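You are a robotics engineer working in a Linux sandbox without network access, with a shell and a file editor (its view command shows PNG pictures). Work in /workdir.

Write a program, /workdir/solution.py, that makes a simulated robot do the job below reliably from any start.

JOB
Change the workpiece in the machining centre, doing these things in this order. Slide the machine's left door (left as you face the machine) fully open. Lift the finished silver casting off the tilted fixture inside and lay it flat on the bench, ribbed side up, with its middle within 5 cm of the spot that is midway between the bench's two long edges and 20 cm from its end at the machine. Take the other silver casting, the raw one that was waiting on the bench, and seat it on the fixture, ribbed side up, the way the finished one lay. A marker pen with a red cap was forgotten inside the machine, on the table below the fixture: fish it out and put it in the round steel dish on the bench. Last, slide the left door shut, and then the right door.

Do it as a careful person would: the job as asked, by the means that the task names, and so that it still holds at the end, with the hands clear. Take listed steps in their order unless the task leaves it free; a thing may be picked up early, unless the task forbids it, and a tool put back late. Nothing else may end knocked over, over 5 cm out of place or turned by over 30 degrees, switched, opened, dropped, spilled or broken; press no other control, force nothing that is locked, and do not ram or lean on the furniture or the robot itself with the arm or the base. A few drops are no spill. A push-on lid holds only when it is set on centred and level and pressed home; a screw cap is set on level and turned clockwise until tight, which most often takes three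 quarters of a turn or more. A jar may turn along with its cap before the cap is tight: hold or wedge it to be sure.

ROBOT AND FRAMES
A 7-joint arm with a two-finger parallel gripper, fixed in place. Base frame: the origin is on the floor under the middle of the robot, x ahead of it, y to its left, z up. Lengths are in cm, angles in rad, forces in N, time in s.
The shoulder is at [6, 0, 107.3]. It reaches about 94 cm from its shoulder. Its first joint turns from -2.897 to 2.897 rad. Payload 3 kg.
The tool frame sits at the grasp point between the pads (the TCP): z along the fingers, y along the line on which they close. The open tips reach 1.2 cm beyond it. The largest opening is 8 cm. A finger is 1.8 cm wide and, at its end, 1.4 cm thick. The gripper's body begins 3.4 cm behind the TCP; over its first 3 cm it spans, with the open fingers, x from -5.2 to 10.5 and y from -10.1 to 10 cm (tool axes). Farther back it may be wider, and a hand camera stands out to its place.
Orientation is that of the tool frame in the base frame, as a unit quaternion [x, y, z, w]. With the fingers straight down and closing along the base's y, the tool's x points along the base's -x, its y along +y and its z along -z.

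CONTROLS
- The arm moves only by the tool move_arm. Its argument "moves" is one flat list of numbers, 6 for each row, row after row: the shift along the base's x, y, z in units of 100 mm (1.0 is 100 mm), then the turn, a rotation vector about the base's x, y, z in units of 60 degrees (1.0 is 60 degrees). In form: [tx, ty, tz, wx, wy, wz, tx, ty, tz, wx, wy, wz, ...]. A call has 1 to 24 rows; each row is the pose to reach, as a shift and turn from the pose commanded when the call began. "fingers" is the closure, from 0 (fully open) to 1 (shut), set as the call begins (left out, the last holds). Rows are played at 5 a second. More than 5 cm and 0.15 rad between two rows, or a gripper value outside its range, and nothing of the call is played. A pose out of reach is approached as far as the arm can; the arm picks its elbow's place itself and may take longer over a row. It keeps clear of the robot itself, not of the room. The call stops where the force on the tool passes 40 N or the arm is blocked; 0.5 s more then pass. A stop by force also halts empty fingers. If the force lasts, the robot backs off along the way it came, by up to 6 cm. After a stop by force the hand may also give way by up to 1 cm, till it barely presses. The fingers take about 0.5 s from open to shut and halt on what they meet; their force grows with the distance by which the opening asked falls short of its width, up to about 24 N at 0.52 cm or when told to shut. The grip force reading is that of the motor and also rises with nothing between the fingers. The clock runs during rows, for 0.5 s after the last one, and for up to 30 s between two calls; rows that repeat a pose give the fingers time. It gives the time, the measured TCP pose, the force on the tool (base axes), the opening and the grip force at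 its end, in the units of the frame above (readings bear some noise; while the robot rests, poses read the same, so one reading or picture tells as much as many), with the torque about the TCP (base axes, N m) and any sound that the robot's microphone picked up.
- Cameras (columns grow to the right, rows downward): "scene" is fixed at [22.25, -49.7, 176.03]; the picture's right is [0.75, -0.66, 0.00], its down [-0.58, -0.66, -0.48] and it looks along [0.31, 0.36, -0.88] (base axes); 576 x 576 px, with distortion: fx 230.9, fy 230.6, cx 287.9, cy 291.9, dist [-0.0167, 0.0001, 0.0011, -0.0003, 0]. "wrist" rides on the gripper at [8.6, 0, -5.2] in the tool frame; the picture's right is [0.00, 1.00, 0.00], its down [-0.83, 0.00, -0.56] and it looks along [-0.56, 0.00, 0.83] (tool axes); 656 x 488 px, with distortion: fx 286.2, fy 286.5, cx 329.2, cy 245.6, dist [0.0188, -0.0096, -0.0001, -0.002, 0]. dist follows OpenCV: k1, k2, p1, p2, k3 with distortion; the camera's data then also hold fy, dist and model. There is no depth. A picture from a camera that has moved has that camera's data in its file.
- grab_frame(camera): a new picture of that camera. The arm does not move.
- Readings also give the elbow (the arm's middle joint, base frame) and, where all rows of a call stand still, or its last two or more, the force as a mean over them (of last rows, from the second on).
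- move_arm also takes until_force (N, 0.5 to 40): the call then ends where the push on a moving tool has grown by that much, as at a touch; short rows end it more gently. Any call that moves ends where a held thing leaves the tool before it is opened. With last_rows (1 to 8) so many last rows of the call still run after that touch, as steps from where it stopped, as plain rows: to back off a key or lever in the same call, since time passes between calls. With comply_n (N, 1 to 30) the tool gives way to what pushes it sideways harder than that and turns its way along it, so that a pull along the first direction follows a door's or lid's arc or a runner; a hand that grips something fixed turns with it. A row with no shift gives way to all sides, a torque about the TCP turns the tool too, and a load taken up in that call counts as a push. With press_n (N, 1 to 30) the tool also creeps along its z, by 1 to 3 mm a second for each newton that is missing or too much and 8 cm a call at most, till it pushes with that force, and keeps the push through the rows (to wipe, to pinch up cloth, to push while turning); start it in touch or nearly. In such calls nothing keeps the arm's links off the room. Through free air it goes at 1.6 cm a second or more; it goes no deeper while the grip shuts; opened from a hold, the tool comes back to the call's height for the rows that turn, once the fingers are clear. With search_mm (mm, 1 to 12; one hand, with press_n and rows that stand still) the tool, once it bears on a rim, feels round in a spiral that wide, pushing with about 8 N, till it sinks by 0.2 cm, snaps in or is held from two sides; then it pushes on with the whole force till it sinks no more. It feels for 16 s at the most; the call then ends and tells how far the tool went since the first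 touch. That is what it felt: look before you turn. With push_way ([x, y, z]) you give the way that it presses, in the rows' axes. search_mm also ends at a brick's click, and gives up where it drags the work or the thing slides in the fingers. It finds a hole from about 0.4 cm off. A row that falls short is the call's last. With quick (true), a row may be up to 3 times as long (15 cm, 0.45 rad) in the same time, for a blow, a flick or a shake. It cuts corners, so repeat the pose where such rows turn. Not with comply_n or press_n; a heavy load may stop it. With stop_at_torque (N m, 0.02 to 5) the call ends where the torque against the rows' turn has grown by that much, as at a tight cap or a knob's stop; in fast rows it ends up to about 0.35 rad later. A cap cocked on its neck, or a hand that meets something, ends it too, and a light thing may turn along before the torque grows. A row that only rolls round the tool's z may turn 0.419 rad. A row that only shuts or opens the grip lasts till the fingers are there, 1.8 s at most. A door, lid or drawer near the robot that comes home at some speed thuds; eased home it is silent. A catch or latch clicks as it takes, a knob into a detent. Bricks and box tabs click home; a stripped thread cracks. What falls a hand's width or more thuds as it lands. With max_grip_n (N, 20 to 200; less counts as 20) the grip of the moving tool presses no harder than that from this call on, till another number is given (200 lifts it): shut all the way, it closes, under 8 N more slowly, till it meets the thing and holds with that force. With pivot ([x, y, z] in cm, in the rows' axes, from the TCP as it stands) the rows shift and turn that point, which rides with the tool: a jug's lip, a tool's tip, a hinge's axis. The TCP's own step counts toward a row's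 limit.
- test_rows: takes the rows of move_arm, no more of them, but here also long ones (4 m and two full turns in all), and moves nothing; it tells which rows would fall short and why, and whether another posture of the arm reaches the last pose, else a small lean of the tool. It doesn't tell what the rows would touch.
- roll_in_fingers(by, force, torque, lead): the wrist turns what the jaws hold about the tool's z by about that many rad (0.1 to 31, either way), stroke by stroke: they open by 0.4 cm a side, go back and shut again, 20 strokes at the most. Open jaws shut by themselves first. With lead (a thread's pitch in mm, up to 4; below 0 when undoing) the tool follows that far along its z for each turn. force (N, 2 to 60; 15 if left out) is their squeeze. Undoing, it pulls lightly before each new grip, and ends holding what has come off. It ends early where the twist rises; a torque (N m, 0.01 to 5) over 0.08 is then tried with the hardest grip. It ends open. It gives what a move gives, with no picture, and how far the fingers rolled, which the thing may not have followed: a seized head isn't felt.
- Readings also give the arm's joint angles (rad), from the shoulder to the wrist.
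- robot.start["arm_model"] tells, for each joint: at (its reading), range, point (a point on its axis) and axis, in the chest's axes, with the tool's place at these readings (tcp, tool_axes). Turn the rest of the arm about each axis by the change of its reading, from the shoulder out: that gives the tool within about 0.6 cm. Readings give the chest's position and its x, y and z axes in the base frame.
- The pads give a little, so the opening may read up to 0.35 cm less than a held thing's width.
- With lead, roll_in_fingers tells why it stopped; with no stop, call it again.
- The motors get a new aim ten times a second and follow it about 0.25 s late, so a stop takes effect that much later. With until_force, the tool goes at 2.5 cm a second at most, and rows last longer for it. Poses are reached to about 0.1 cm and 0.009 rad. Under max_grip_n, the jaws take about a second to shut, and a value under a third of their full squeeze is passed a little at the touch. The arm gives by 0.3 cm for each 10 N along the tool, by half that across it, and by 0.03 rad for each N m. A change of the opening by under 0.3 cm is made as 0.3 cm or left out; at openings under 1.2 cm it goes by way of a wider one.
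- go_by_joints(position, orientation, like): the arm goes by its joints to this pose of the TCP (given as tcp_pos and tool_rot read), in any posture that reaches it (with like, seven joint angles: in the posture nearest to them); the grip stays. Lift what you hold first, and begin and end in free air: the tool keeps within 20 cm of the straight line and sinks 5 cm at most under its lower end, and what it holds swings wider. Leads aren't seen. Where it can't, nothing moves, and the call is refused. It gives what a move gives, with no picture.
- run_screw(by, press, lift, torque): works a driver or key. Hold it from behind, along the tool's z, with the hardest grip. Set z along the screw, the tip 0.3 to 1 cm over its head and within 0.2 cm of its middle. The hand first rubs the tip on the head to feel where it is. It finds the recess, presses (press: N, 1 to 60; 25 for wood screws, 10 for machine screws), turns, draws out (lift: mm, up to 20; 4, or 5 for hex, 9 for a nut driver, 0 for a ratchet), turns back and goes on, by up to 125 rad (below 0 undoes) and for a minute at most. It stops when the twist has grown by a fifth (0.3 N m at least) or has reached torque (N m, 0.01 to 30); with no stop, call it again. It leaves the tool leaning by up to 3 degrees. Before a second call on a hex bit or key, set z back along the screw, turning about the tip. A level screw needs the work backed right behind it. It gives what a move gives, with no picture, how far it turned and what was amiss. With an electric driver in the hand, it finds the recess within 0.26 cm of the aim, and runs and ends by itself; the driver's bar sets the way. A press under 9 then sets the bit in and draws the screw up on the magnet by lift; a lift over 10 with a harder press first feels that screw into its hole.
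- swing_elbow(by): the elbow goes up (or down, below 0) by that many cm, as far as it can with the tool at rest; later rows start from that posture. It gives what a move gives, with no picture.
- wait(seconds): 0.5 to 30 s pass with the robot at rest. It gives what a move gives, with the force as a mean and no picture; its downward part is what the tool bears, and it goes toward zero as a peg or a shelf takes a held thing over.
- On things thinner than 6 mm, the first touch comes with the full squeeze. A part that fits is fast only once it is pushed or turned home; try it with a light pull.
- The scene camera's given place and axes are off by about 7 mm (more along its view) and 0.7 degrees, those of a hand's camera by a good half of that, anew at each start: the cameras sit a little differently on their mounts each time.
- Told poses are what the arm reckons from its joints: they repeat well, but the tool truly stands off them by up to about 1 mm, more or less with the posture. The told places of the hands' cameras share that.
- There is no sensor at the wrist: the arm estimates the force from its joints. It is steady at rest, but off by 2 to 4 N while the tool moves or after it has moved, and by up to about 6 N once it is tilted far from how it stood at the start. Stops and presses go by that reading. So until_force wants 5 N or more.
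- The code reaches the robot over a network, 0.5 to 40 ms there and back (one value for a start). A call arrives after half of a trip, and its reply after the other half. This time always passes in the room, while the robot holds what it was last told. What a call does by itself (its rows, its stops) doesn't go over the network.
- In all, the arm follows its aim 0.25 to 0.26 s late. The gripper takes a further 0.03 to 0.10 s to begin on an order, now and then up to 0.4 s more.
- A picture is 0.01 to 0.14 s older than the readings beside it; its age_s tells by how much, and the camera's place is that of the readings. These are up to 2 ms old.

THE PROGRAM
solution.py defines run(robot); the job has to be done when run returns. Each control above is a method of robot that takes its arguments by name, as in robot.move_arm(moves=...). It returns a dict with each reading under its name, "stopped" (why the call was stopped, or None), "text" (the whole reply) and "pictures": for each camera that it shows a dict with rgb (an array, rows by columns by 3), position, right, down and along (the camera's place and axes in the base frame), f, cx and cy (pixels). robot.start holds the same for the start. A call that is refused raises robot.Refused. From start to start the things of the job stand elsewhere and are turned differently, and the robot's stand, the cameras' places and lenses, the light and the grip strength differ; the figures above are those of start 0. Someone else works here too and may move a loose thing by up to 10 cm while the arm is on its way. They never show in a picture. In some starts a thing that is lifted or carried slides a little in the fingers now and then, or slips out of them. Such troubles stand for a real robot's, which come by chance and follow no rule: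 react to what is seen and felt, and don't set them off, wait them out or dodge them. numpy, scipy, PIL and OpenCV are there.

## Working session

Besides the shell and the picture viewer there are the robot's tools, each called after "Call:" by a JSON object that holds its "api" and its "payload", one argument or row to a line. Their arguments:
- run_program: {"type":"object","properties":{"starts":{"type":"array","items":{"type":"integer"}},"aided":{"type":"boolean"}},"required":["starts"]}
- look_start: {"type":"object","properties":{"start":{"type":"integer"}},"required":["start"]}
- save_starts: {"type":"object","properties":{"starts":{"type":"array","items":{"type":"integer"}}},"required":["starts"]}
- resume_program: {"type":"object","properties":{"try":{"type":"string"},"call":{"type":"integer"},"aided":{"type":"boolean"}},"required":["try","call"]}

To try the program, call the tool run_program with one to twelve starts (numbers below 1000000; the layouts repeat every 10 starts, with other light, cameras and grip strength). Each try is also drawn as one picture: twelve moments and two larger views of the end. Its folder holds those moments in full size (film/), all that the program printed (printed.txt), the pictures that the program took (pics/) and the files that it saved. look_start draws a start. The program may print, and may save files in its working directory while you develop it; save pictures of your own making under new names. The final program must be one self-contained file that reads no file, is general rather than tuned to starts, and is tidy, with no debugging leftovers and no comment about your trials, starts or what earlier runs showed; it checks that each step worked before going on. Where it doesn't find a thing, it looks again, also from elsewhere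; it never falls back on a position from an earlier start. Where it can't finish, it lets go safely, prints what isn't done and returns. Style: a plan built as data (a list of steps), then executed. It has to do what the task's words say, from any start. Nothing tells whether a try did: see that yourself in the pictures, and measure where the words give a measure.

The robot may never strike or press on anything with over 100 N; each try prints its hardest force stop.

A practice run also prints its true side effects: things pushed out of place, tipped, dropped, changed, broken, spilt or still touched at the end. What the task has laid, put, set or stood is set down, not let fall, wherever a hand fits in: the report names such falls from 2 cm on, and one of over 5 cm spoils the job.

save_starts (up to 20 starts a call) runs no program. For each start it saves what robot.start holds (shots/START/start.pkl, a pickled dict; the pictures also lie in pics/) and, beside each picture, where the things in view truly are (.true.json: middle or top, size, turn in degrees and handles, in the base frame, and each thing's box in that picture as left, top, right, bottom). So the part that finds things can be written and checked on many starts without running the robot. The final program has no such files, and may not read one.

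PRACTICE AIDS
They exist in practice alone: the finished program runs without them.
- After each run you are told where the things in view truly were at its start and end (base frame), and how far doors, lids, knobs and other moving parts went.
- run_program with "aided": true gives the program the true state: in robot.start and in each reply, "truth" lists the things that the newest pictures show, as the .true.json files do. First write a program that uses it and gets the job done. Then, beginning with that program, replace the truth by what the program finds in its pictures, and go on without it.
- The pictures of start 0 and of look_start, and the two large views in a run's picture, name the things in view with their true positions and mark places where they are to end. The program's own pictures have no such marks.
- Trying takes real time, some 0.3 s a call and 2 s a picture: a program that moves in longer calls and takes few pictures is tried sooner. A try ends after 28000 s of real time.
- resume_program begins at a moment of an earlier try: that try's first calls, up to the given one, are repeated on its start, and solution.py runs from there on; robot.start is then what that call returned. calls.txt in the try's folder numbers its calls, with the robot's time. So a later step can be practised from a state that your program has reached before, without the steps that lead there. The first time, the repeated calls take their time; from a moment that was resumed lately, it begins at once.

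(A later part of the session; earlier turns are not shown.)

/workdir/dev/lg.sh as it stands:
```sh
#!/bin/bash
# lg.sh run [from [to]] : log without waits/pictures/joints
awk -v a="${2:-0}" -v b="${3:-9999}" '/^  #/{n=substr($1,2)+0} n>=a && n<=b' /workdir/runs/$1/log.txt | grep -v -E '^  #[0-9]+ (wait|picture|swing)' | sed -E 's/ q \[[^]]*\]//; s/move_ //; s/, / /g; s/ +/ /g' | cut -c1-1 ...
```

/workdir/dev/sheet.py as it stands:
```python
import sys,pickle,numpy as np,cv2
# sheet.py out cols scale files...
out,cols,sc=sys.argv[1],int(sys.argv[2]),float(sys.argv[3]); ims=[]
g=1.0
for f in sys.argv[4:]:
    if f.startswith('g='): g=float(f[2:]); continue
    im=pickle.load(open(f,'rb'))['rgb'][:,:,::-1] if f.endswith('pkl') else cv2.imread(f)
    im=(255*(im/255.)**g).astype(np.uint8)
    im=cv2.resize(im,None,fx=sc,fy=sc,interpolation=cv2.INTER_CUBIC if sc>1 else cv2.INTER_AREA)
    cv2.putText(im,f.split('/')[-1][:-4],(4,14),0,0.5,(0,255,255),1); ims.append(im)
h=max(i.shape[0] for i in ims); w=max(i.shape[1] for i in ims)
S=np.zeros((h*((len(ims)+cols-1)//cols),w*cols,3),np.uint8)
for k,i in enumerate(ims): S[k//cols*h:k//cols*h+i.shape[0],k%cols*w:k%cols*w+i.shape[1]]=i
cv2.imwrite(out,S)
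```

```bash
cd /workdir; echo S1; dev/lg.sh 016_start1 15 75; echo S2; dev/lg.sh 016_start2 15 130
```

```text
S1
 #15 t=23.0 [23.47 -17.48 152.63] F [0.2 -0.5 -0.3] w 8.0 0.1 
== open the left door | call 15
 #16 t=25.7 [33.27 4.62 140.21] F [1.3 0.4 -1.3] w 8.0 0.0 
 > find_door 0.15 | 0.60
 #19 t=28.1 [33.25 4.61 140.22] F [1.4 0.8 -0.7] w 5.5 0.1 
 #20 t=29.9 [35.86 2.09 140.74] F [1.3 -1.0 0.3] w 5.5 0.1 
 #21 t=32.2 [42.33 -4.24 136.52] F [0.8 1.4 -0.5] w 5.5 0.0 
 #22 t=33.7 [42.26 -4.33 136.51] F [-1.6 -0.8 -0.7] w 2.2 32.7 
 #23 t=35.8 [48.24 1.75 136.52] F [9.1 5.4 -1.6] w 2.2 33.2 row 8: the force on the tool passed its 
!! Trouble with 'open the left door': stopped in row 8: the force on the tool passed its limit at 40 N (the readings are from after the stop); the com
 #24 t=37.5 [48.24 1.75 136.52] F [1.7 0.2 -1.8] w 3.5 0.0 
 #25 t=40.3 [41.15 7.15 141.07] F [1.3 -0.1 -0.9] w 3.5 0.0 
 #26 t=42.0 [38.32 9.44 140.25] F [2.0 1.5 -1.3] w 3.5 0.0 
 > find_door 8.70 | 0.58
 #29 t=44.4 [38.23 9.44 140.29] F [1.5 1.7 -1.3] w 5.5 0.1 
 #30 t=46.1 [41.21 7.25 140.75] F [1.7 1.4 -0.4] w 5.5 0.1 
 #31 t=48.5 [48.33 1.75 136.48] F [-0.3 0.9 -0.5] w 5.5 0.2 
 #32 t=49.8 [48.29 1.72 136.49] F [-2.9 -1.5 -0.6] w 2.2 32.7 
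 #33 t=54.7 [73.16 26.19 136.52] F [-5.1 -6.3 -1.6] w 2.2 33.5 
 #34 t=60.0 [74.12 27.14 136.52] F [0.2 -0.8 -0.3] w 2.2 33.0 row 24: the force on the tool changed b 
 #35 t=61.3 [74.18 27.21 136.41] F [2.0 2.1 -1.6] w 5.5 0.1 
 #36 t=63.4 [65.16 28.25 140.82] F [1.7 2.8 -1.7] w 5.5 0.1 
 #37 t=65.2 [61.38 28.77 140.25] F [1.6 3.3 -1.5] w 5.5 0.0 
 > find_door 44.85 | 0.60
== find the bench the raw casting and the dish | call 39
 #40 t=69.6 [41.6 41.6 111.96] F [1.8 0.2 1.4] w 5.5 0.0 
 #42 t=72.7 [32.96 43.21 125.82] F [2.4 0.0 0.0] w 5.5 0.0 
 > find_bench T[75.5 47.32 72. ] yaw -45.1 tilt 0.0 | 0.44
 > search_casting T[25.76 75.87 73.5 ] yaw -49.0 tilt 0.0 | 0.50
 > casting_near T[25.88 75.88 73.47] yaw -48.9 tilt 0.2 | 0.60
 > find_dish T[47.34 34.5 72. ] yaw -45.1 tilt 0.0 | 0.62
== lay the finished casting on the bench | call 44
 #45 t=78.1 [38.99 29.28 130.35] F [0.8 0.3 1.4] w 5.5 0.0 
 #46 t=81.4 [45.07 15.42 135.02] F [0.2 1.3 -0.7] w 5.5 0.1 
 #48 t=85.3 [50.27 -6.13 133.41] F [1.5 1.5 -0.6] w 5.5 0.1 
 #49 t=89.1 [71.51 -34.44 133.35] F [1.4 2.0 0.0] w 5.5 0.1 
 #50 t=90.4 [71.51 -34.45 133.34] F [1.6 1.5 0.1] w 2.6 0.0 
 > settle_casting T[ 78.55 -37.83 125.38] yaw -134.9 tilt 34.6 | 0.25
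 > casting_near T[ 78.69 -37.9 125.82] yaw -135.2 tilt 34.7 | 0.63
 #53 t=93.8 [74.58 -37.45 128.04] F [1.4 1.0 0.8] w 2.6 0.1 
 > settle_casting T[ 78.7 -37.91 125.83] yaw -135.2 tilt 34.7 | 0.70
 #56 t=96.4 [74.76 -37.53 127.78] F [0.5 1.2 0.6] w 2.6 0.0 
 #57 t=99.1 [75.77 -38.66 125.55] F [-2.7 4.6 2.4] w 2.6 0.9 
 #58 t=100.5 [75.87 -38.58 125.6] F [-2.1 4.8 3.2] w 1.38 32.8 
 truth: timing cover casting [76.5 -35.8 130.9] -137.0 33
 #59 t=104.8 [73.55 -36.38 131.02] F [1.1 1.5 -12.9] w 1.32 32.8 
 > settle_casting T[ 76.46 -35.83 131.26] yaw -137.2 tilt 32.9 | 0.67
 truth: timing cover casting [74.8 -33.9 133.4] -133.0 36
 #62 t=108.4 [71.8 -34.59 133.54] F [0.3 0.7 -11.9] w 1.3 33.3 
 truth: timing cover casting [64.3 -19.7 133.4] -133.0 36
 #63 t=111.7 [61.31 -20.4 133.56] F [0.6 1.0 -12.2] w 1.3 33.2 
 truth: timing cover casting [53.7 -5.7 133.3] -133.0 36
 #64 t=115.0 [50.68 -6.32 133.48] F [-0.1 0.0 -11.9] w 1.3 32.7 
 truth: timing cover casting [46.3 18.2 133.7] -78.0 1
 #65 t=119.6 [45.15 15.43 134.98] F [-0.4 0.2 -12.1] w 1.23 33.3 
 > landing T[60.72 60.74 73.5 ] yaw -112.0 tilt 0.0 | 0
 truth: timing cover casting [45.0 31.0 122.2] -91.0 1
 #66 t=123.1 [43.3 28.49 123.57] F [1.1 0.8 -12.4] w 1.23 32.6 
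 truth: timing cover casting [43.9 43.6 110.4] -102.0 6
 #67 t=126.4 [41.54 41.6 112.02] F [0.5 -0.1 -11.4] w 1.15 33.0 
 truth: timing cover casting [61.0 60.8 86.7] -103.0 8
 #69 t=132.4 [58.43 58.87 88.19] F [-0.1 0.7 -11.4] w 1.15 32.9 
 > settle_casting T[60.56 60.66 87.46] yaw -111.6 tilt 1.6 | 0.20
 > casting_in_fingers T[60.56 60.47 88.23] yaw -124.3 tilt 25.2 | 0.35
!! Trouble with 'lay the finished casting on the bench': the casting in the fingers could not be made out.
 > landing T[60.72 60.74 73.5 ] yaw -112.0 tilt 0.0 | 0
 #72 t=136.3 [58.43 58.97 88.1] F [-0.2 0.4 -12.0] w 1.15 33.0 
 > settle_casting T[60.58 60.8 87.5 ] yaw -111.3 tilt 1.3 | 0.17
 > casting_in_fingers T[61.14 60.76 86.88] yaw -103.5 tilt 8.1 | 0.62
 > landing T[60.72 60.74 73.5 ] yaw -142.0 tilt 0.0 | 0
 truth: timing cover casting [60.6 61.0 87.3] -142.0 1
 #75 t=141.9 [57.54 60.89 88.94] F [-0.2 0.2 -11.4] w 1.15 33.2 
 truth: timing cover casting [60.8 60.9 75.8] -142.0 1
S2
 #15 t=24.9 [23.55 -17.4 152.72] F [0.7 1.5 -0.6] w 8.0 0.0 
== open the left door | call 15
 #16 t=28.0 [34.04 11.68 140.22] F [1.8 0.9 1.0] w 8.0 0.0 
 > find_door -0.35 | 0.61
 #19 t=30.4 [34.01 11.68 140.23] F [1.7 0.9 1.1] w 5.5 0.0 
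 #20 t=32.2 [36.29 8.86 140.8] F [0.2 1.9 0.5] w 5.5 0.1 
 #21 t=34.7 [42.68 2.39 136.44] F [0.9 2.0 1.3] w 5.5 0.1 
 #22 t=36.0 [42.65 2.35 136.44] F [0.9 1.7 2.0] w 2.18 40.3 
 #23 t=37.9 [46.87 6.65 136.45] F [9.8 8.0 1.9] w 2.18 40.1 row 7: the force on the tool passed its 
!! Trouble with 'open the left door': stopped in row 7: the force on the tool passed its limit at 40 N (the readings are from after the stop); the com
 #24 t=39.4 [46.88 6.65 136.45] F [1.3 2.6 0.6] w 3.48 0.1 
 #25 t=42.1 [39.95 12.36 140.82] F [0.2 2.6 0.4] w 3.48 0.1 
 #26 t=43.9 [37.31 14.82 140.27] F [-1.3 1.0 1.7] w 3.48 0.0 
 > find_door 5.75 | 0.54
 #29 t=46.3 [37.3 14.84 140.27] F [-1.1 1.1 1.7] w 5.48 0.2 
 #30 t=48.0 [40.11 12.55 140.79] F [0.3 1.8 0.8] w 5.48 0.1 
 #31 t=50.5 [46.94 6.66 136.39] F [-0.2 2.2 1.1] w 5.48 0.1 
 #32 t=51.8 [46.91 6.63 136.4] F [-0.9 -0.4 0.7] w 2.18 40.1 
 #33 t=53.2 [48.48 8.22 136.41] F [7.8 5.3 1.7] w 2.18 40.1 row 5: the force on the tool passed its 
!! Trouble with 'open the left door': stopped in row 5: the force on the tool passed its limit at 40 N (the readings are from after the stop); the com
 #34 t=55.0 [48.48 8.22 136.41] F [2.2 2.3 0.9] w 3.48 0.1 
 #35 t=57.7 [41.31 13.83 140.63] F [0.3 3.3 0.5] w 3.48 0.0 
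 #36 t=59.4 [38.58 16.04 140.28] F [2.0 1.6 0.3] w 3.48 0.1 
 > find_door 7.90 | 0.55
 #39 t=61.8 [38.59 16.04 140.28] F [1.9 1.7 0.2] w 5.48 0.0 
 #40 t=63.6 [41.5 13.93 140.73] F [-1.1 3.0 0.1] w 5.48 0.1 
 #41 t=66.1 [48.55 8.16 136.53] F [-0.2 1.1 0.8] w 5.48 0.1 
 #42 t=67.4 [48.55 8.11 136.51] F [0.9 0.2 1.6] w 2.18 39.8 
 #43 t=72.3 [73.91 33.26 136.55] F [-6.0 -3.9 2.5] w 2.18 40.0 
 #44 t=77.3 [74.82 34.18 136.55] F [-3.1 -1.5 2.2] w 2.18 39.7 row 22: the force on the tool changed b 
 #45 t=78.6 [74.83 34.34 136.55] F [-1.2 1.8 3.4] w 5.48 0.1 
 #46 t=80.8 [65.83 35.2 140.73] F [0.7 2.6 2.2] w 5.48 0.0 
 #47 t=82.5 [62.24 35.86 140.33] F [-0.4 2.6 -0.8] w 5.48 0.0 
 > find_door 44.90 | 0.61
== find the bench the raw casting and the dish | call 49
 #50 t=86.9 [42.39 48.65 111.95] F [-0.7 0.7 -1.1] w 5.48 0.1 
 #52 t=90.0 [33.88 50.32 125.81] F [-0.4 0.4 0.2] w 5.48 0.0 
 > find_bench T[75.51 54.59 72. ] yaw -45.3 tilt 0.0 | 0.38
 > search_casting T[24.42 80.61 73.5 ] yaw 39.0 tilt 0.0 | 0.49
 > casting_near T[24.43 81.06 72.96] yaw 38.8 tilt 0.6 | 0.51
 > find_dish T[47.3 41.73 72. ] yaw -45.3 tilt 0.0 | 0.61
== lay the finished casting on the bench | call 54
 #55 t=95.4 [39.89 36.34 130.45] F [-0.8 -0.5 -1.2] w 5.48 0.1 
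 #56 t=98.9 [45.89 22.46 134.97] F [0.0 0.9 -1.2] w 5.48 0.0 
 #58 t=103.1 [50.98 0.83 133.38] F [0.3 0.3 -0.9] w 5.48 0.0 
 #59 t=106.8 [72.06 -27.56 133.28] F [1.2 1.5 0.7] w 5.48 0.1 
 #60 t=108.2 [72.08 -27.56 133.27] F [1.0 1.6 0.1] w 2.58 0.0 
 > settle_casting T[ 78.93 -30.81 125.25] yaw -135.4 tilt 35.0 | 0.45
 > casting_near T[ 78.93 -30.81 125.24] yaw -135.4 tilt 34.9 | 0.46
 #63 t=111.5 [74.85 -30.23 127.51] F [0.3 1.0 0.3] w 2.58 0.1 
 > settle_casting T[ 78.94 -30.78 125.23] yaw -135.3 tilt 34.9 | 0.60
 #66 t=114.2 [74.91 -30.45 127.13] F [0.3 1.0 0.5] w 2.58 0.0 
 #67 t=116.7 [75.89 -31.15 125.5] F [0.6 1.6 0.5] w 2.58 0.1 row 10: the force on the tool changed b 
!! Trouble with 'lay the finished casting on the bench': the fingers did not get round the wall.
 #68 t=118.0 [75.93 -31.12 125.55] F [4.2 2.6 1.8] w 3.84 0.1 
 #69 t=120.8 [72.04 -27.64 133.15] F [-1.1 1.9 0.4] w 3.88 0.0 
 #70 t=124.5 [61.46 -13.4 133.34] F [0.9 1.9 -0.6] w 3.88 0.1 
 #71 t=128.2 [51.02 0.84 133.32] F [1.3 1.9 -0.5] w 3.88 0.0 
 #72 t=133.4 [45.83 22.45 134.95] F [-0.1 0.3 -0.8] w 3.88 0.0 
 #73 t=134.9 [45.83 22.44 134.96] F [0.1 -0.7 -0.2] w 3.88 0.0 
 #75 t=139.0 [51.06 0.82 133.4] F [1.1 0.4 -0.5] w 3.88 0.1 
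 #76 t=142.8 [72.11 -27.47 133.35] F [1.6 1.0 -0.3] w 3.88 0.1 
 #77 t=144.1 [72.1 -27.47 133.35] F [1.7 1.1 -0.4] w 2.58 0.1 
 > settle_casting T[ 78.91 -30.84 125.21] yaw -135.3 tilt 35.1 | 0.45
 > casting_near T[ 78.91 -30.84 125.21] yaw -135.3 tilt 35.1 | 0.45
 #80 t=147.5 [74.82 -30.35 127.46] F [1.0 -0.4 0.0] w 2.58 0.1 
 > settle_casting T[ 78.9 -30.84 125.23] yaw -135.2 tilt 34.9 | 0.62
 #83 t=150.1 [74.92 -30.43 127.15] F [1.0 2.9 -0.1] w 2.58 0.1 
 #84 t=152.8 [75.74 -31.32 125.47] F [-0.3 2.6 1.0] w 2.58 0.0 row 11: the force on the tool changed b 
 #85 t=154.1 [75.74 -31.34 125.5] F [1.9 2.2 1.5] w 1.28 39.8 
 truth: timing cover casting [76.3 -28.4 131.0] -135.0 34
 #86 t=158.4 [73.37 -28.9 131.17] F [0.8 -0.1 -12.8] w 1.28 39.7 
 > settle_casting T[ 76.54 -28.38 130.76] yaw -134.9 tilt 34.0 | 0.68
 truth: timing cover casting [74.8 -26.8 133.5] -135.0 35
 #89 t=161.2 [71.84 -27.36 133.51] F [-0.7 1.7 -12.4] w 1.28 40.3 
 truth: timing cover casting [64.3 -12.6 133.5] -135.0 35
 #90 t=164.6 [61.3 -13.15 133.5] F [0.4 1.8 -12.2] w 1.28 39.8 
 truth: timing cover casting [53.7 1.5 133.4] -135.0 35
 #91 t=167.9 [50.7 0.95 133.43] F [1.7 1.6 -11.2] w 1.28 40.1 
 truth: timing cover casting [47.0 25.2 133.9] -78.0 1
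 #92 t=172.5 [45.91 22.49 135.06] F [-0.3 1.2 -12.9] w 1.22 39.5 
 > landing T[60.19 67.25 73.5 ] yaw -78.9 tilt 0.0 | 16
 truth: timing cover casting [45.2 38.3 122.3] -75.0 1
 #93 t=175.9 [44.21 35.52 123.5] F [-1.0 -1.3 -12.6] w 1.22 40.0 
 truth: timing cover casting [43.4 51.5 110.6] -69.0 4
 #94 t=179.4 [42.44 48.61 112.07] F [0.1 -0.5 -12.1] w 1.1 40.0 
 truth: timing cover casting [60.6 67.4 88.3] -71.0 20
 #96 t=186.1 [59.29 64.38 88.82] F [0.2 1.6 -11.4] w 1.1 40.3 
 > settle_casting T[60.15 67.4 88.19] yaw -77.6 tilt 15.8 | 0.27
 > casting_in_fingers T[60.53 67.64 87.96] yaw -71.3 tilt 19.4 | 0.62
 > landing T[60.19 67.25 73.5 ] yaw -118.9 tilt 0.0 | 15
 truth: timing cover casting [60.5 67.3 88.6] -118.0 15
 #99 t=192.0 [57.43 65.89 89.33] F [-0.3 0.6 -11.2] w 1.1 40.6 
 truth: timing cover casting [60.4 67.2 81.5] -118.0 15
 #100 t=194.1 [57.36 65.85 82.3] F [-1.7 -0.5 -11.5] w 1.1 40.5 
 truth: timing cover casting [60.5 67.2 73.5] -117.0 0
 #101 t=198.5 [57.49 65.82 75.39] F [-2.6 -2.7 -3.6] w 1.28 40.7 
 #102 t=201.0 [57.53 65.8 75.31] F [-1.7 -1.1 -0.1] w 2.56 0.1 
 #103 t=202.9 [57.17 65.07 77.54] F [-2.5 -1.7 0.7] w 2.56 0.0 
 #104 t=205.0 [57.4 65.89 89.41] F [-1.0 0.7 -0.2] w 2.56 0.0 
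 #105 t=209.0 [50.77 55.62 105.36] F [-1.1 0.7 -2.0] w 2.56 0.0 
 > search_casting T[60.46 67.2 73.5 ] yaw -117.0 tilt 0.0 | 0.57
 > casting_near T[60.59 67.35 73.13] yaw -117.2 tilt 0.1 | 0.55
== seat the raw casting on the fixture | call 107
 #108 t=211.7 [50.78 55.61 105.39] F [-1.1 0.5 -2.0] w 3.88 0.0 
 #109 t=214.6 [21.61 68.52 105.02] F [0.9 0.1 0.4] w 3.88 0.1 
 > search_casting T[24.12 80.91 73.5 ] yaw 39.0 tilt 0.0 | 0.54
 > casting_near T[24.25 81.02 73.01] yaw 38.8 tilt 0.5 | 0.56
 #112 t=217.5 [21.6 68.51 105.02] F [0.8 0.2 0.0] w 0.0 30.8 
 #113 t=221.5 [22.35 73.14 93.41] F [-0.5 1.5 0.1] w 0.0 31.2 
 #114 t=225.4 [23.02 77.54 81.87] F [-1.2 0.2 -1.6] w 0.0 31.2 
 > settle_casting T[24.14 80.95 72.96] yaw 39.5 tilt 1.1 | 0.19
 > casting_near T[24.11 80.68 73.19] yaw 38.7 tilt 0.2 | 0.60
 #117 t=230.4 [23.06 77.56 73.91] F [-0.2 0.0 0.2] w 0.0 31.3 
 truth: raw timing cover [22.3 73.4 73.5] 44.0 0
 #118 t=234.1 [21.15 68.85 74.25] F [0.9 3.9 2.8] w 0.0 31.2 
 #119 t=235.6 [21.31 69.55 73.84] F [-0.1 -0.7 -1.9] w 0.0 31.0 
 #120 t=237.8 [21.31 69.67 83.89] F [-0.7 0.2 -0.5] w 0.0 30.4 
 #121 t=241.7 [21.32 69.11 94.39] F [-1.2 0.5 -0.5] w 0.0 30.5 
 #122 t=245.6 [21.47 68.53 105.05] F [0.4 1.1 -2.4] w 0.0 31.4 
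 > search_casting T[22.21 73.45 73.5 ] yaw 44.0 tilt 0.0 | 0.50
 > casting_near T[22.31 73.69 73.01] yaw 44.2 tilt 0.2 | 0.59
 #125 t=250.1 [25.12 74.38 82.93] F [-1.0 1.3 -0.6] w 0.0 31.3 
 #126 t=251.5 [25.11 74.37 82.88] F [-0.2 0.4 -0.9] w 2.6 0.1 
 > settle_casting T[22.19 73.6 73.16] yaw 44.2 tilt 0.2 | 0.55
 > casting_near T[22.19 73.6 73.16] yaw 44.2 tilt 0.2 | 0.55
 #129 t=254.8 [24.97 74.35 76.84] F [-0.4 0.9 -0.5] w 2.6 0.1 
```

```bash
cd /workdir; echo S3; dev/lg.sh 016_start3 50 122 | grep -v -E 'search_casting'; grep -A40 'shut the right door |' runs/016_start3/log.txt | grep -v -E 'wait|picture' | cut -c1-190 | head -16
```

```text
S3
 #50 t=94.6 [73.37 -29.13 131.24] F [2.5 -2.0 -13.9] w 1.33 30.0 
 > settle_casting T[ 76.32 -28.56 131.27] yaw -135.9 tilt 33.7 | 0.70
 truth: timing cover casting [74.8 -26.9 133.4] -135.0 35
 #53 t=97.4 [71.9 -27.57 133.45] F [0.7 0.2 -12.5] w 1.33 29.9 
 truth: timing cover casting [64.1 -12.8 133.5] -135.0 35
 #54 t=100.9 [61.23 -13.42 133.45] F [0.0 -3.3 -10.2] w 1.33 29.6 
 truth: timing cover casting [53.4 1.3 133.4] -135.0 35
 #55 t=104.2 [50.5 0.64 133.45] F [1.4 -0.3 -14.2] w 1.33 29.7 
 truth: timing cover casting [45.9 25.0 134.1] -81.0 1
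 #56 t=109.1 [45.06 22.3 135.06] F [1.3 0.1 -13.6] w 1.33 29.8 
 > landing T[60. 67.06 73.5 ] yaw -78.8 tilt 0.0 | 15
 truth: timing cover casting [44.0 38.2 122.6] -79.0 1
 #57 t=112.5 [43.29 35.44 123.52] F [0.8 -2.4 -12.9] w 1.33 30.1 
 truth: timing cover casting [42.0 51.2 111.0] -75.0 1
 #58 t=115.9 [41.43 48.41 111.97] F [1.4 -1.3 -10.5] w 1.33 30.1 
 truth: timing cover casting [60.0 67.2 88.2] -78.0 15
 #60 t=122.6 [59.11 64.24 88.38] F [0.9 -1.5 -14.1] w 1.33 30.1 
 > settle_casting T[60.08 67.1 88.23] yaw -78.2 tilt 14.8 | 0.70
 > landing T[60. 67.06 73.5 ] yaw -78.8 tilt 0.0 | 15
 #63 t=125.3 [59.11 64.24 88.37] F [0.8 -1.5 -14.1] w 1.33 29.6 
 truth: timing cover casting [60.0 67.3 81.2] -78.0 16
 #64 t=127.4 [59.17 64.35 81.36] F [-0.1 -1.5 -12.4] w 1.33 30.5 
 truth: timing cover casting [59.8 67.2 73.5] -75.0 0
 #65 t=132.1 [59.06 64.2 74.88] F [0.3 -2.1 -9.0] w 1.48 30.2 row 20: the force on the tool changed b 
 #66 t=134.1 [59.08 64.2 75.0] F [2.9 -1.1 1.4] w 2.57 0.0 
 #67 t=136.8 [58.57 63.74 77.62] F [2.4 -1.6 0.2] w 2.58 0.1 
 #68 t=138.9 [59.09 64.17 88.44] F [0.6 -2.2 -1.6] w 2.58 0.1 
 #69 t=144.1 [50.79 55.66 105.35] F [2.2 0.3 -0.9] w 2.58 0.0 
 > casting_near T[59.82 67.16 73.37] yaw -74.5 tilt 0.1 | 0.79
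== seat the raw casting on the fixture | call 71
 #72 t=147.1 [50.78 55.66 105.39] F [1.1 0.3 -1.5] w 3.88 0.0 
 #73 t=150.2 [19.21 67.89 104.99] F [1.4 0.5 -1.4] w 3.88 0.1 
 > casting_near T[21.82 80.44 73.35] yaw 51.5 tilt 0.1 | 0.72
 #76 t=153.2 [19.21 67.89 104.99] F [2.1 -0.1 -1.2] w 0.0 23.0 
 #77 t=157.1 [20.18 72.44 93.6] F [2.2 -0.6 -0.5] w 0.0 23.6 
 #78 t=161.1 [21.06 76.82 82.27] F [3.1 -1.2 0.8] w 0.0 23.3 
 > settle_casting T[21.9 80.5 73.5] yaw 51.6 tilt 0.2 | 0.77
 #81 t=165.9 [21.11 76.89 74.28] F [1.5 -0.4 2.2] w 0.0 23.8 
 truth: raw timing cover [20.4 73.4 73.5] 58.0 0
 #82 t=169.4 [19.52 68.48 74.42] F [2.2 4.3 2.0] w 0.0 23.6 
 #83 t=171.2 [19.63 69.3 74.2] F [1.6 -1.4 1.1] w 0.0 23.4 
 #84 t=173.3 [19.59 69.35 84.17] F [2.1 -0.7 -0.2] w 0.0 23.5 
 #85 t=177.2 [19.47 68.65 94.68] F [2.7 -1.0 -2.0] w 0.0 23.1 
 #86 t=181.2 [19.32 67.88 104.98] F [1.7 -0.9 0.3] w 0.0 23.2 
 > casting_near T[20.35 73.33 73.38] yaw 58.0 tilt 0.1 | 0.76
 #89 t=185.9 [22.93 74.79 83.26] F [0.8 0.0 -1.8] w 0.0 22.8 
 #90 t=187.3 [22.93 74.78 83.24] F [0.9 0.3 -1.9] w 2.6 0.0 
 > settle_casting T[20.44 73.31 73.53] yaw 58.0 tilt 0.2 | 0.71
 #93 t=190.5 [23.0 74.68 77.18] F [1.8 0.4 2.2] w 2.6 0.1 
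 > settle_casting T[20.44 73.35 73.55] yaw 57.9 tilt 0.1 | 0.66
 #96 t=193.1 [23.03 74.75 76.88] F [3.4 -0.2 0.1] w 2.6 0.1 
 #97 t=196.0 [22.99 74.82 74.38] F [2.6 0.3 1.9] w 2.6 0.0 row 11: the force on the tool changed b 
 #98 t=197.3 [22.97 74.82 74.39] F [0.6 1.1 1.6] w 1.31 29.9 
 truth: raw timing cover [20.5 73.4 77.3] 59.0 0
 #99 t=201.6 [23.01 74.8 78.19] F [1.5 0.2 -14.9] w 1.29 29.4 
 > settle_casting T[20.55 73.28 77.33] yaw 59.4 tilt 0.3 | 0.66
 truth: raw timing cover [20.5 73.4 92.3] 59.0 0
 #102 t=205.9 [23.05 74.81 93.26] F [2.4 -0.2 -14.6] w 1.29 29.9 
 truth: raw timing cover [29.6 62.9 101.7] 1.0 0
 #103 t=210.2 [32.14 61.56 102.6] F [2.4 0.0 -13.5] w 1.29 29.8 
 truth: raw timing cover [41.4 51.5 110.9] -53.0 2
 #104 t=214.5 [41.49 48.44 111.97] F [2.5 -0.2 -12.8] w 1.21 29.6 
 truth: raw timing cover [43.8 38.4 122.1] -62.0 4
 #106 t=218.7 [43.27 35.4 123.52] F [3.3 -0.6 -12.9] w 1.12 30.6 
 truth: raw timing cover [46.3 25.1 133.6] -74.0 4
 #107 t=222.0 [45.11 22.22 134.99] F [0.8 1.7 -11.8] w 1.12 29.9 
 > settle_casting T[ 45.97 25.04 134.13] yaw -81.0 tilt 0.6 | 0.21
 > casting_in_fingers T[ 46.25 25.15 133.68] yaw -74.5 tilt 4.3 | 0.70
 truth: raw timing cover [46.5 25.0 133.7] -81.0 4
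 #110 t=225.9 [45.02 22.25 135.02] F [2.1 -0.1 -10.6] w 1.12 29.7 
 truth: raw timing cover [53.6 1.3 133.4] -133.0 33
 #112 t=231.4 [50.18 1.11 133.61] F [1.3 0.6 -11.8] w 1.12 29.8 
 truth: raw timing cover [64.2 -12.9 133.5] -133.0 33
 #113 t=234.8 [60.83 -13.02 133.66] F [-0.1 1.3 -11.7] w 1.1 29.5 
 truth: raw timing cover [74.9 -26.9 133.4] -134.0 33
 #114 t=238.3 [71.48 -27.08 133.57] F [0.6 -1.4 -11.9] w 1.1 30.2 
 > settle_casting T[ 75. -26.81 133.38] yaw -134.8 tilt 34.0 | 0.38
 > casting_in_fingers T[ 74.83 -26.86 133.42] yaw -133.6 tilt 32.7 | 0.69
 truth: raw timing cover [76.9 -29.1 129.6] -135.0 33
 #117 t=243.3 [73.35 -29.01 129.93] F [0.0 0.9 -11.2] w 1.07 29.7 
 > settle_casting T[ 76.79 -28.97 129.72] yaw -134.7 tilt 34.4 | 0.45
 > casting_in_fingers T[ 76.85 -29. 129.59] yaw -134.7 tilt 33.2 | 0.67
 truth: raw timing cover [76.9 -29.2 129.3] -135.0 35
 #120 t=246.9 [73.37 -29.09 129.56] F [0.6 0.3 -11.1] w 1.07 30.0 
 truth: raw timing cover [78.8 -30.8 125.6] -135.0 35
 #121 t=251.1 [75.23 -30.79 125.75] F [-13.6 10.5 -5.0] w 1.07 30.0 
== shut the right door | call 184
  #185 move_ t=372.1 [4.4, -20.91, 140.15] F [-0.2, -0.4, -0.2] w 5.49 0.0 q [ 1.  -1.5  0.2  2.3 -1.4  2.7  1.1] row 15: the arm was blocked; the comman 
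!! Trouble with 'shut the right door': stopped in row 15: the arm was blocked; the commanded pose is now the measured one.
  #186 move_ t=374.4 [4.58, -20.44, 140.27] F [0.3, -2.2, 1.7] w 5.49 0.1 q [ 1.  -1.5  0.2  2.3 -1.4  2.7  1.1] row 3: the arm was blocked (forearm on  
!! Trouble with 'shut the right door': stopped in row 3: the arm was blocked (forearm on something outside); the commanded pose is now the measured one.
  #187 move_ t=376.4 [4.04, -20.49, 140.22] F [1.5, -2.3, 1.0] w 5.49 0.2 q [ 1.  -1.5  0.2  2.3 -1.4  2.7  1.1] row 4: the arm was blocked; the command 
!! Trouble with 'shut the right door': stopped in row 4: the arm was blocked; the commanded pose is now the measured one.
  #188 move_ t=378.4 [2.81, -22.09, 140.27] F [1.8, 0.5, -0.2] w 5.49 0.1 q [ 0.9 -1.6  0.2  2.3 -1.4  2.7  1. ] row 4: the arm was blocked (forearm on  
!! Trouble with 'shut the right door': stopped in row 4: the arm was blocked (forearm on something outside); the commanded pose is now the measured one.
!! Not done: shut the right door.
```

View /workdir/runs/016_start3/film.png

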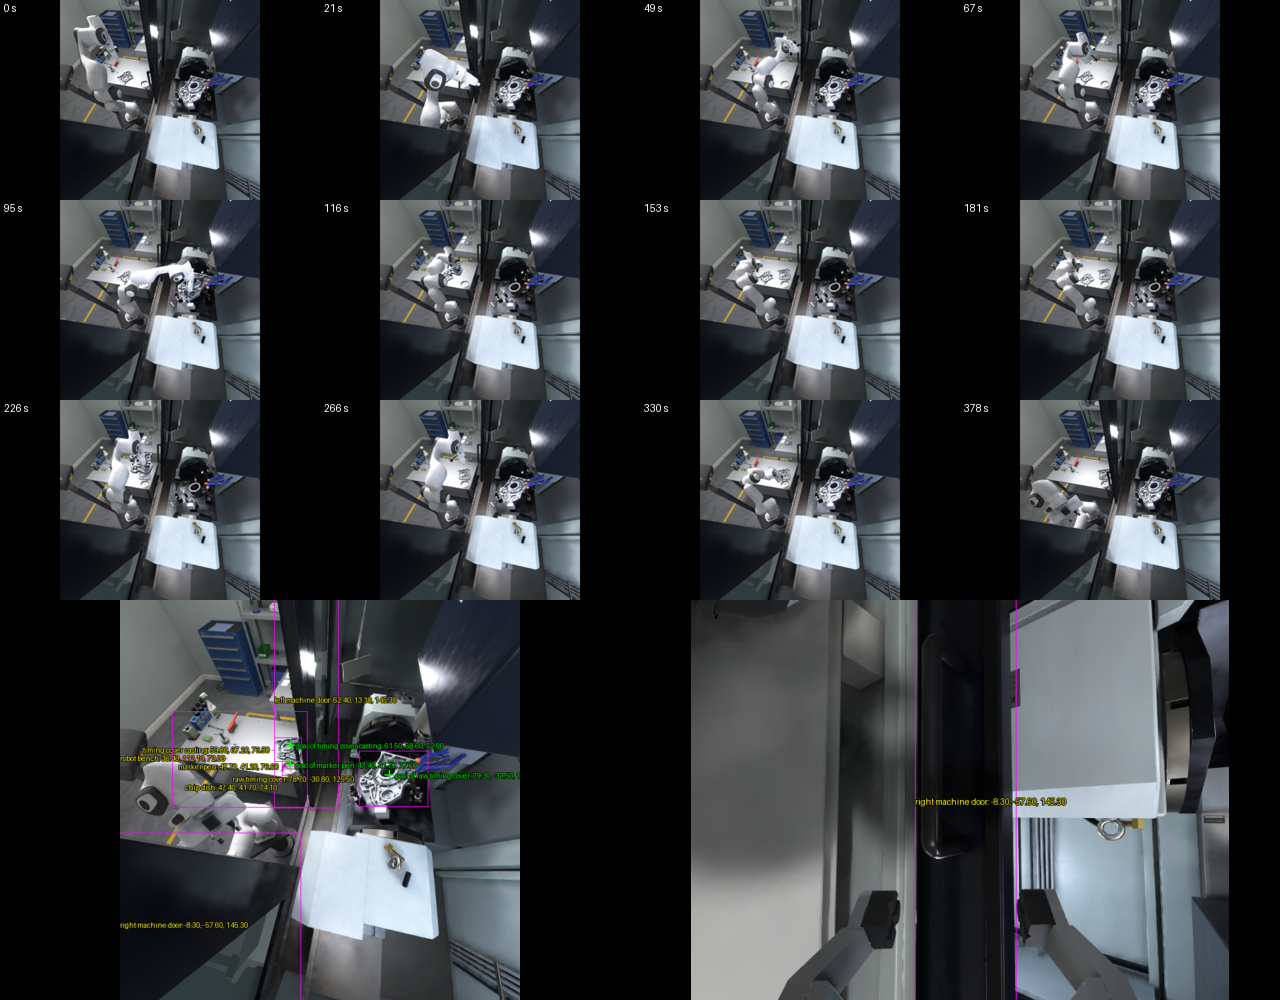

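```bash
cd /workdir; for s in 0 1 2 3; do echo start $s; dev/lg.sh 016_start$s | awk '/^==/{printf "\n%s: ", substr($0,4,12)} /^ #/{ for(i=1;i<=NF;i++) if($i=="w"){w=$(i+1);g=$(i+2)}; if(g>15 && w>0.5 && w<2.0) printf "%s=%s ", $1,w}'; echo; done; for s in 0 1 3; do echo; echo start $s; dev/lg.sh 016_start$s | awk '/^== put the pen/{p=1} /^== shut the left/{p=0} p' | grep -E 'truth|>' | cut -c1-80; done
```

```text
start 0

find the mac: 
open the lef: 
find the ben: 
lay the fini: #49=1.3 #50=1.32 #53=1.32 #54=1.32 #55=1.32 #56=1.32 #57=1.32 #58=1.3 #60=1.3 #63=1.3 #64=1.3 #65=1.32 
seat the raw: #86=1.3 #87=1.3 #90=1.3 #91=1.3 #92=1.3 #93=1.3 #96=1.3 #98=1.3 #99=1.3 #100=1.3 #103=1.3 #106=1.3 #107=1.3 
put the pen : #156=1.61 #157=1.61 #158=1.61 #159=1.61 #160=1.61 #161=1.61 #162=1.61 #164=1.61 #167=1.61 #170=1.61 #171=1.61 
shut the lef: 
shut the rig: 
start 1

find the mac: 
open the lef: 
find the ben: 
lay the fini: #58=1.38 #59=1.32 #62=1.3 #63=1.3 #64=1.3 #65=1.23 #66=1.23 #67=1.15 #69=1.15 #72=1.15 #75=1.15 #76=1.15 #77=1.12 
seat the raw: #97=1.4 #98=1.35 #101=1.35 #102=1.35 #103=1.3 #105=1.3 #106=1.3 #109=1.3 #111=1.3 #112=1.27 #113=1.27 #116=1.27 #119=1.27 #120=1.27 
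put the pen : #147=1.6 #148=1.6 #149=1.6 #150=1.6 #151=1.57 #152=1.6 #153=1.57 #155=1.57 #158=1.57 #161=1.57 #162=1.57 
shut the lef: 
shut the rig: 
start 2

find the mac: 
open the lef: 
find the ben: 
lay the fini: #85=1.28 #86=1.28 #89=1.28 #90=1.28 #91=1.28 #92=1.22 #93=1.22 #94=1.1 #96=1.1 #99=1.1 #100=1.1 #101=1.28 
seat the raw: 
start 3

find the mac: 
open the lef: 
find the ben: 
lay the fini: #49=1.33 #50=1.33 #53=1.33 #54=1.33 #55=1.33 #56=1.33 #57=1.33 #58=1.33 #60=1.33 #63=1.33 #64=1.33 #65=1.48 
seat the raw: #98=1.31 #99=1.29 #102=1.29 #103=1.29 #104=1.21 #106=1.12 #107=1.12 #110=1.12 #112=1.12 #113=1.1 #114=1.1 #117=1.07 #120=1.07 #121=1.07 
put the pen : #147=1.92 #148=1.92 #149=1.92 #150=1.92 #151=1.9 #152=1.9 #153=1.9 #155=1.9 #158=1.85 #161=1.85 #162=1.85 
shut the lef: 
shut the rig: 

start 0
 > find_pen T[ 57.49 -32.11 92.9 ] yaw 45.0 tilt 0.0 | 1.45
 > pen_grip T[ 56.08 -33.53 93.65] yaw 170.1 tilt 35.0 | 54.87
 > find_pen T[ 57.67 -31.95 92.9 ] yaw 48.0 tilt 0.0 | 1.46
 truth: marker pen [57.7 -32.6 92.9] 42.0 0
 truth: marker pen [58.0 -32.7 92.9] 28.0 18
 truth: marker pen [58.0 -33.0 92.9] 22.0 18
 truth: marker pen [58.1 -33.3 92.8] 14.0 36
 truth: marker pen [58.0 -34.1 92.8] -16.0 36
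 > find_pen T[ 60.66 -34.53 92.9 ] yaw -18.0 tilt 0.0 | 1.28
 > pen_grip T[ 58.76 -33.91 93.65] yaw 150.1 tilt 35.0 | 11.87
 > find_pen T[ 59.32 -34.28 92.9 ] yaw -14.0 tilt 0.0 | 1.34
 > pen_grip T[ 57.38 -33.79 93.65] yaw 155.1 tilt 30.0 | 10.87
 > find_pen T[ 59.46 -34.23 92.9 ] yaw -14.0 tilt 0.0 | 1.31
 truth: marker pen [57.9 -34.1 94.0] -25.0 33
 truth: marker pen [49.5 -25.7 95.4] -25.0 33
 truth: marker pen [51.5 -27.7 99.8] -25.0 33
 truth: marker pen [52.9 -23.7 117.6] -44.0 37
 truth: marker pen [29.7 -0.4 129.0] -1.0 44
 truth: marker pen [45.4 15.2 134.0] 22.0 44
 truth: marker pen [43.1 30.9 102.3] 40.0 45
 > find_dish T[47.36 34.59 72. ] yaw -44.9 tilt 0.0 | 0.67
 truth: marker pen [46.3 35.5 86.5] -44.0 33
 truth: marker pen [46.2 35.4 78.5] -45.0 33
 truth: marker pen [46.3 35.5 76.5] -44.0 34
 truth: marker pen [46.0 35.0 75.9] -48.0 78
 > find_dish T[47.36 34.59 72. ] yaw -44.9 tilt 0.0 | 0.59
 > find_pen T[45.99 35.13 76.2 ] yaw -53.0 tilt 0.0 | 1.23

start 1
 > find_pen T[ 55.62 -36.56 92.9 ] yaw -1.0 tilt 0.0 | 1.50
 > pen_grip T[ 53.62 -36.52 93.65] yaw 154.9 tilt 25.0 | 24.10
 > find_pen T[ 56.61 -36.65 92.9 ] yaw 0.0 tilt 0.0 | 1.31
 truth: marker pen [55.6 -37.0 92.9] -8.0 0
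 truth: marker pen [55.5 -37.2 92.9] -26.0 4
 truth: marker pen [55.5 -37.3 94.1] -26.0 4
 truth: marker pen [47.0 -28.7 95.6] -26.0 4
 truth: marker pen [48.2 -30.7 100.0] -26.0 3
 truth: marker pen [52.8 -23.9 117.7] -45.0 14
 truth: marker pen [30.1 -0.2 129.0] -1.0 25
 truth: marker pen [45.6 15.5 133.6] 22.0 28
 truth: marker pen [43.6 31.2 102.0] 40.0 32
 > find_dish T[47.2 34.5 72. ] yaw -45.1 tilt 0.0 | 0.60
 truth: marker pen [46.6 35.0 86.4] -45.0 3
 truth: marker pen [46.5 35.1 78.4] -45.0 3
 truth: marker pen [46.5 35.1 76.5] -45.0 5
 truth: chip dish [47.3 34.7 74.2] -135.0 1
 truth: marker pen [46.1 34.6 76.0] -50.0 12
 > find_dish T[47.27 34.57 72. ] yaw -45.1 tilt 0.0 | 0.64
 > find_pen T[46.2 34.57 76.2 ] yaw -54.0 tilt 0.0 | 1.23

start 3
 > find_pen T[ 59.26 -23. 92.9 ] yaw 91.0 tilt 0.0 | 1.37
 > pen_grip T[ 59.22 -21. 93.65] yaw 95.1 tilt 35.0 | 4.15
 > find_pen T[ 59.35 -21.94 92.9 ] yaw 95.0 tilt 0.0 | 1.09
 > pen_grip T[ 59.17 -19.95 93.65] yaw 95.1 tilt 30.0 | 0.15
 > find_pen T[ 59.51 -22.09 92.9 ] yaw 94.0 tilt 0.0 | 1.11
 truth: marker pen [59.6 -22.7 92.9] 94.0 2
 truth: marker pen [59.6 -22.7 94.1] 94.0 2
 truth: marker pen [51.1 -14.4 95.5] 94.0 1
 truth: marker pen [53.0 -16.2 100.0] 94.0 2
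 truth: marker pen [54.2 -17.9 117.2] 135.0 17
 truth: marker pen [31.5 7.3 128.0] -165.0 30
 truth: marker pen [46.7 23.3 133.1] -150.0 29
 truth: marker pen [41.8 36.1 102.3] -135.0 27
 > find_dish T[47.3 41.55 72. ] yaw -45.1 tilt 0.0 | 0.75
 truth: marker pen [47.8 41.3 86.7] 136.0 13
 truth: marker pen [47.9 41.2 78.7] 136.0 13
 truth: marker pen [47.8 41.3 76.8] 135.0 13
 truth: marker pen [47.7 41.2 76.6] 135.0 19
 > find_dish T[47.3 41.55 72. ] yaw -45.1 tilt 0.0 | 0.63
 > find_pen T[47.81 41.25 76.2 ] yaw 138.0 tilt 0.0 | 1.04
```

```bash
cd /workdir; dev/lg.sh 016_start1 92 124 | grep -v search_; grep -E '^  #(6[4-9]) ' runs/016_start1/log.txt | cut -c1-150; python3 dev/sheet.py v/a.png 2 1 g=0.8 runs/016_start3/w101.pkl runs/016_start3/w109.pkl runs/016_start1/w061.pkl runs/016_start1/w074.pkl
```

```text
 #92 t=174.3 [26.75 73.17 77.32] F [1.9 1.1 0.8] w 2.62 0.0 
 > settle_casting T[26.21 75.96 73.72] yaw -48.8 tilt 0.3 | 0.71
 #95 t=176.9 [26.8 73.1 77.03] F [1.2 0.9 0.6] w 2.62 0.1 
 #96 t=179.5 [26.82 73.16 74.37] F [-1.2 0.5 7.3] w 2.65 0.2 
 #97 t=180.8 [26.84 73.17 74.4] F [-1.5 0.5 8.7] w 1.4 33.1 
 truth: raw timing cover [26.2 75.8 76.9] -52.0 0
 #98 t=185.1 [26.85 73.1 77.83] F [0.2 1.4 -13.2] w 1.35 32.4 
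 > settle_casting T[26.35 75.87 77.07] yaw -50.7 tilt 2.5 | 0.36
 > casting_in_fingers T[26.4 75.94 77.12] yaw -52.5 tilt 0.3 | 0.63
 truth: raw timing cover [26.2 75.8 91.9] -52.0 0
 #101 t=190.3 [26.85 73.06 92.86] F [1.5 0.2 -11.1] w 1.35 32.9 
 truth: raw timing cover [33.6 60.1 101.5] -54.0 0
 #102 t=194.1 [34.16 57.39 102.46] F [1.0 2.1 -11.1] w 1.35 32.9 
 truth: raw timing cover [41.1 44.4 110.9] -53.0 0
 #103 t=197.8 [41.58 41.55 112.06] F [2.4 0.6 -11.5] w 1.3 33.2 
 truth: raw timing cover [43.6 31.4 122.4] -67.0 0
 #105 t=202.0 [43.32 28.47 123.48] F [0.2 0.6 -11.3] w 1.3 33.0 
 truth: raw timing cover [46.0 18.2 133.9] -81.0 0
 #106 t=205.3 [45.07 15.48 135.04] F [1.6 1.2 -11.5] w 1.3 33.2 
 > settle_casting T[ 46.2 18.1 134.13] yaw -84.4 tilt 0.2 | 0.51
 > casting_in_fingers T[ 46.28 18.16 134.13] yaw -81.5 tilt 0.3 | 0.72
 #109 t=208.9 [45.01 15.39 135.05] F [0.9 0.6 -12.0] w 1.3 33.0 
 truth: raw timing cover [53.6 -5.6 133.4] -135.0 35
 #111 t=214.4 [50.58 -6.2 133.56] F [1.1 0.5 -12.2] w 1.3 32.7 
 truth: raw timing cover [64.2 -19.8 133.4] -132.0 35
 #112 t=217.7 [61.17 -20.39 133.55] F [1.1 0.5 -12.3] w 1.27 32.7 
 truth: raw timing cover [74.9 -34.0 133.5] -132.0 35
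 #113 t=221.0 [71.82 -34.52 133.58] F [0.6 -0.3 -10.8] w 1.27 32.9 
 truth: raw timing cover [74.8 -33.9 133.4] -132.0 35
 > settle_casting T[ 74.72 -33.95 133.7 ] yaw -134.7 tilt 35.4 | 0.55
 > casting_in_fingers T[ 74.81 -33.96 133.77] yaw -132.4 tilt 35.2 | 0.70
 truth: raw timing cover [76.8 -35.9 129.7] -135.0 35
 #116 t=226.1 [73.66 -36.36 129.74] F [2.2 1.7 -12.7] w 1.27 33.2 
 > settle_casting T[ 76.74 -35.99 130.02] yaw -134.8 tilt 34.6 | 0.67
 truth: raw timing cover [76.9 -36.0 129.2] -135.0 35
 #119 t=228.7 [73.81 -36.39 129.24] F [2.2 0.7 -12.0] w 1.27 33.1 
 truth: raw timing cover [78.8 -37.9 125.5] -135.0 35
 #120 t=232.8 [75.68 -38.32 125.56] F [-9.3 9.2 -6.1] w 1.27 32.6 
 > settle_casting T[ 78.73 -37.97 125.87] yaw -135.3 tilt 34.6 | 0.67
 #123 t=236.4 [75.73 -38.35 125.46] F [0.5 0.7 0.6] w 2.58 0.1 
 #124 t=238.3 [74.72 -37.44 127.38] F [1.3 0.4 -0.7] w 2.58 0.2 
  #64 move_ t=115.0 [50.68, -6.32, 133.48] F [-0.1, 0.0, -11.9] w 1.3 32.7 q [ 0.2 -0.6 -0.1  2.1 -0.6  1.2 -2.1]  
  #65 move_ t=119.6 [45.15, 15.43, 134.98] F [-0.4, 0.2, -12.1] w 1.23 33.3 q [ 0.6 -0.3 -0.1  1.7 -0.   1.8 -2.7]  
  #66 move_ t=123.1 [43.3, 28.49, 123.57] F [1.1, 0.8, -12.4] w 1.23 32.6 q [ 0.6 -0.3  0.   2.   0.   1.5 -2.3]  
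  #67 move_ t=126.4 [41.54, 41.6, 112.02] F [0.5, -0.1, -11.4] w 1.15 33.0 q [ 0.7 -0.   0.2  2.   0.   1.2 -1.9]  
  #68 swing t=127.2 [41.52, 41.62, 111.99] F [0.5, 0.5, -11.9] w 1.15 32.6 q [ 0.7 -0.   0.2  2.   0.   1.2 -1.9]  
  #69 move_ t=132.4 [58.43, 58.87, 88.19] F [-0.1, 0.7, -11.4] w 1.15 32.9 q [ 0.8  1.   0.2  1.  -0.2  1.1 -1.8]  
```

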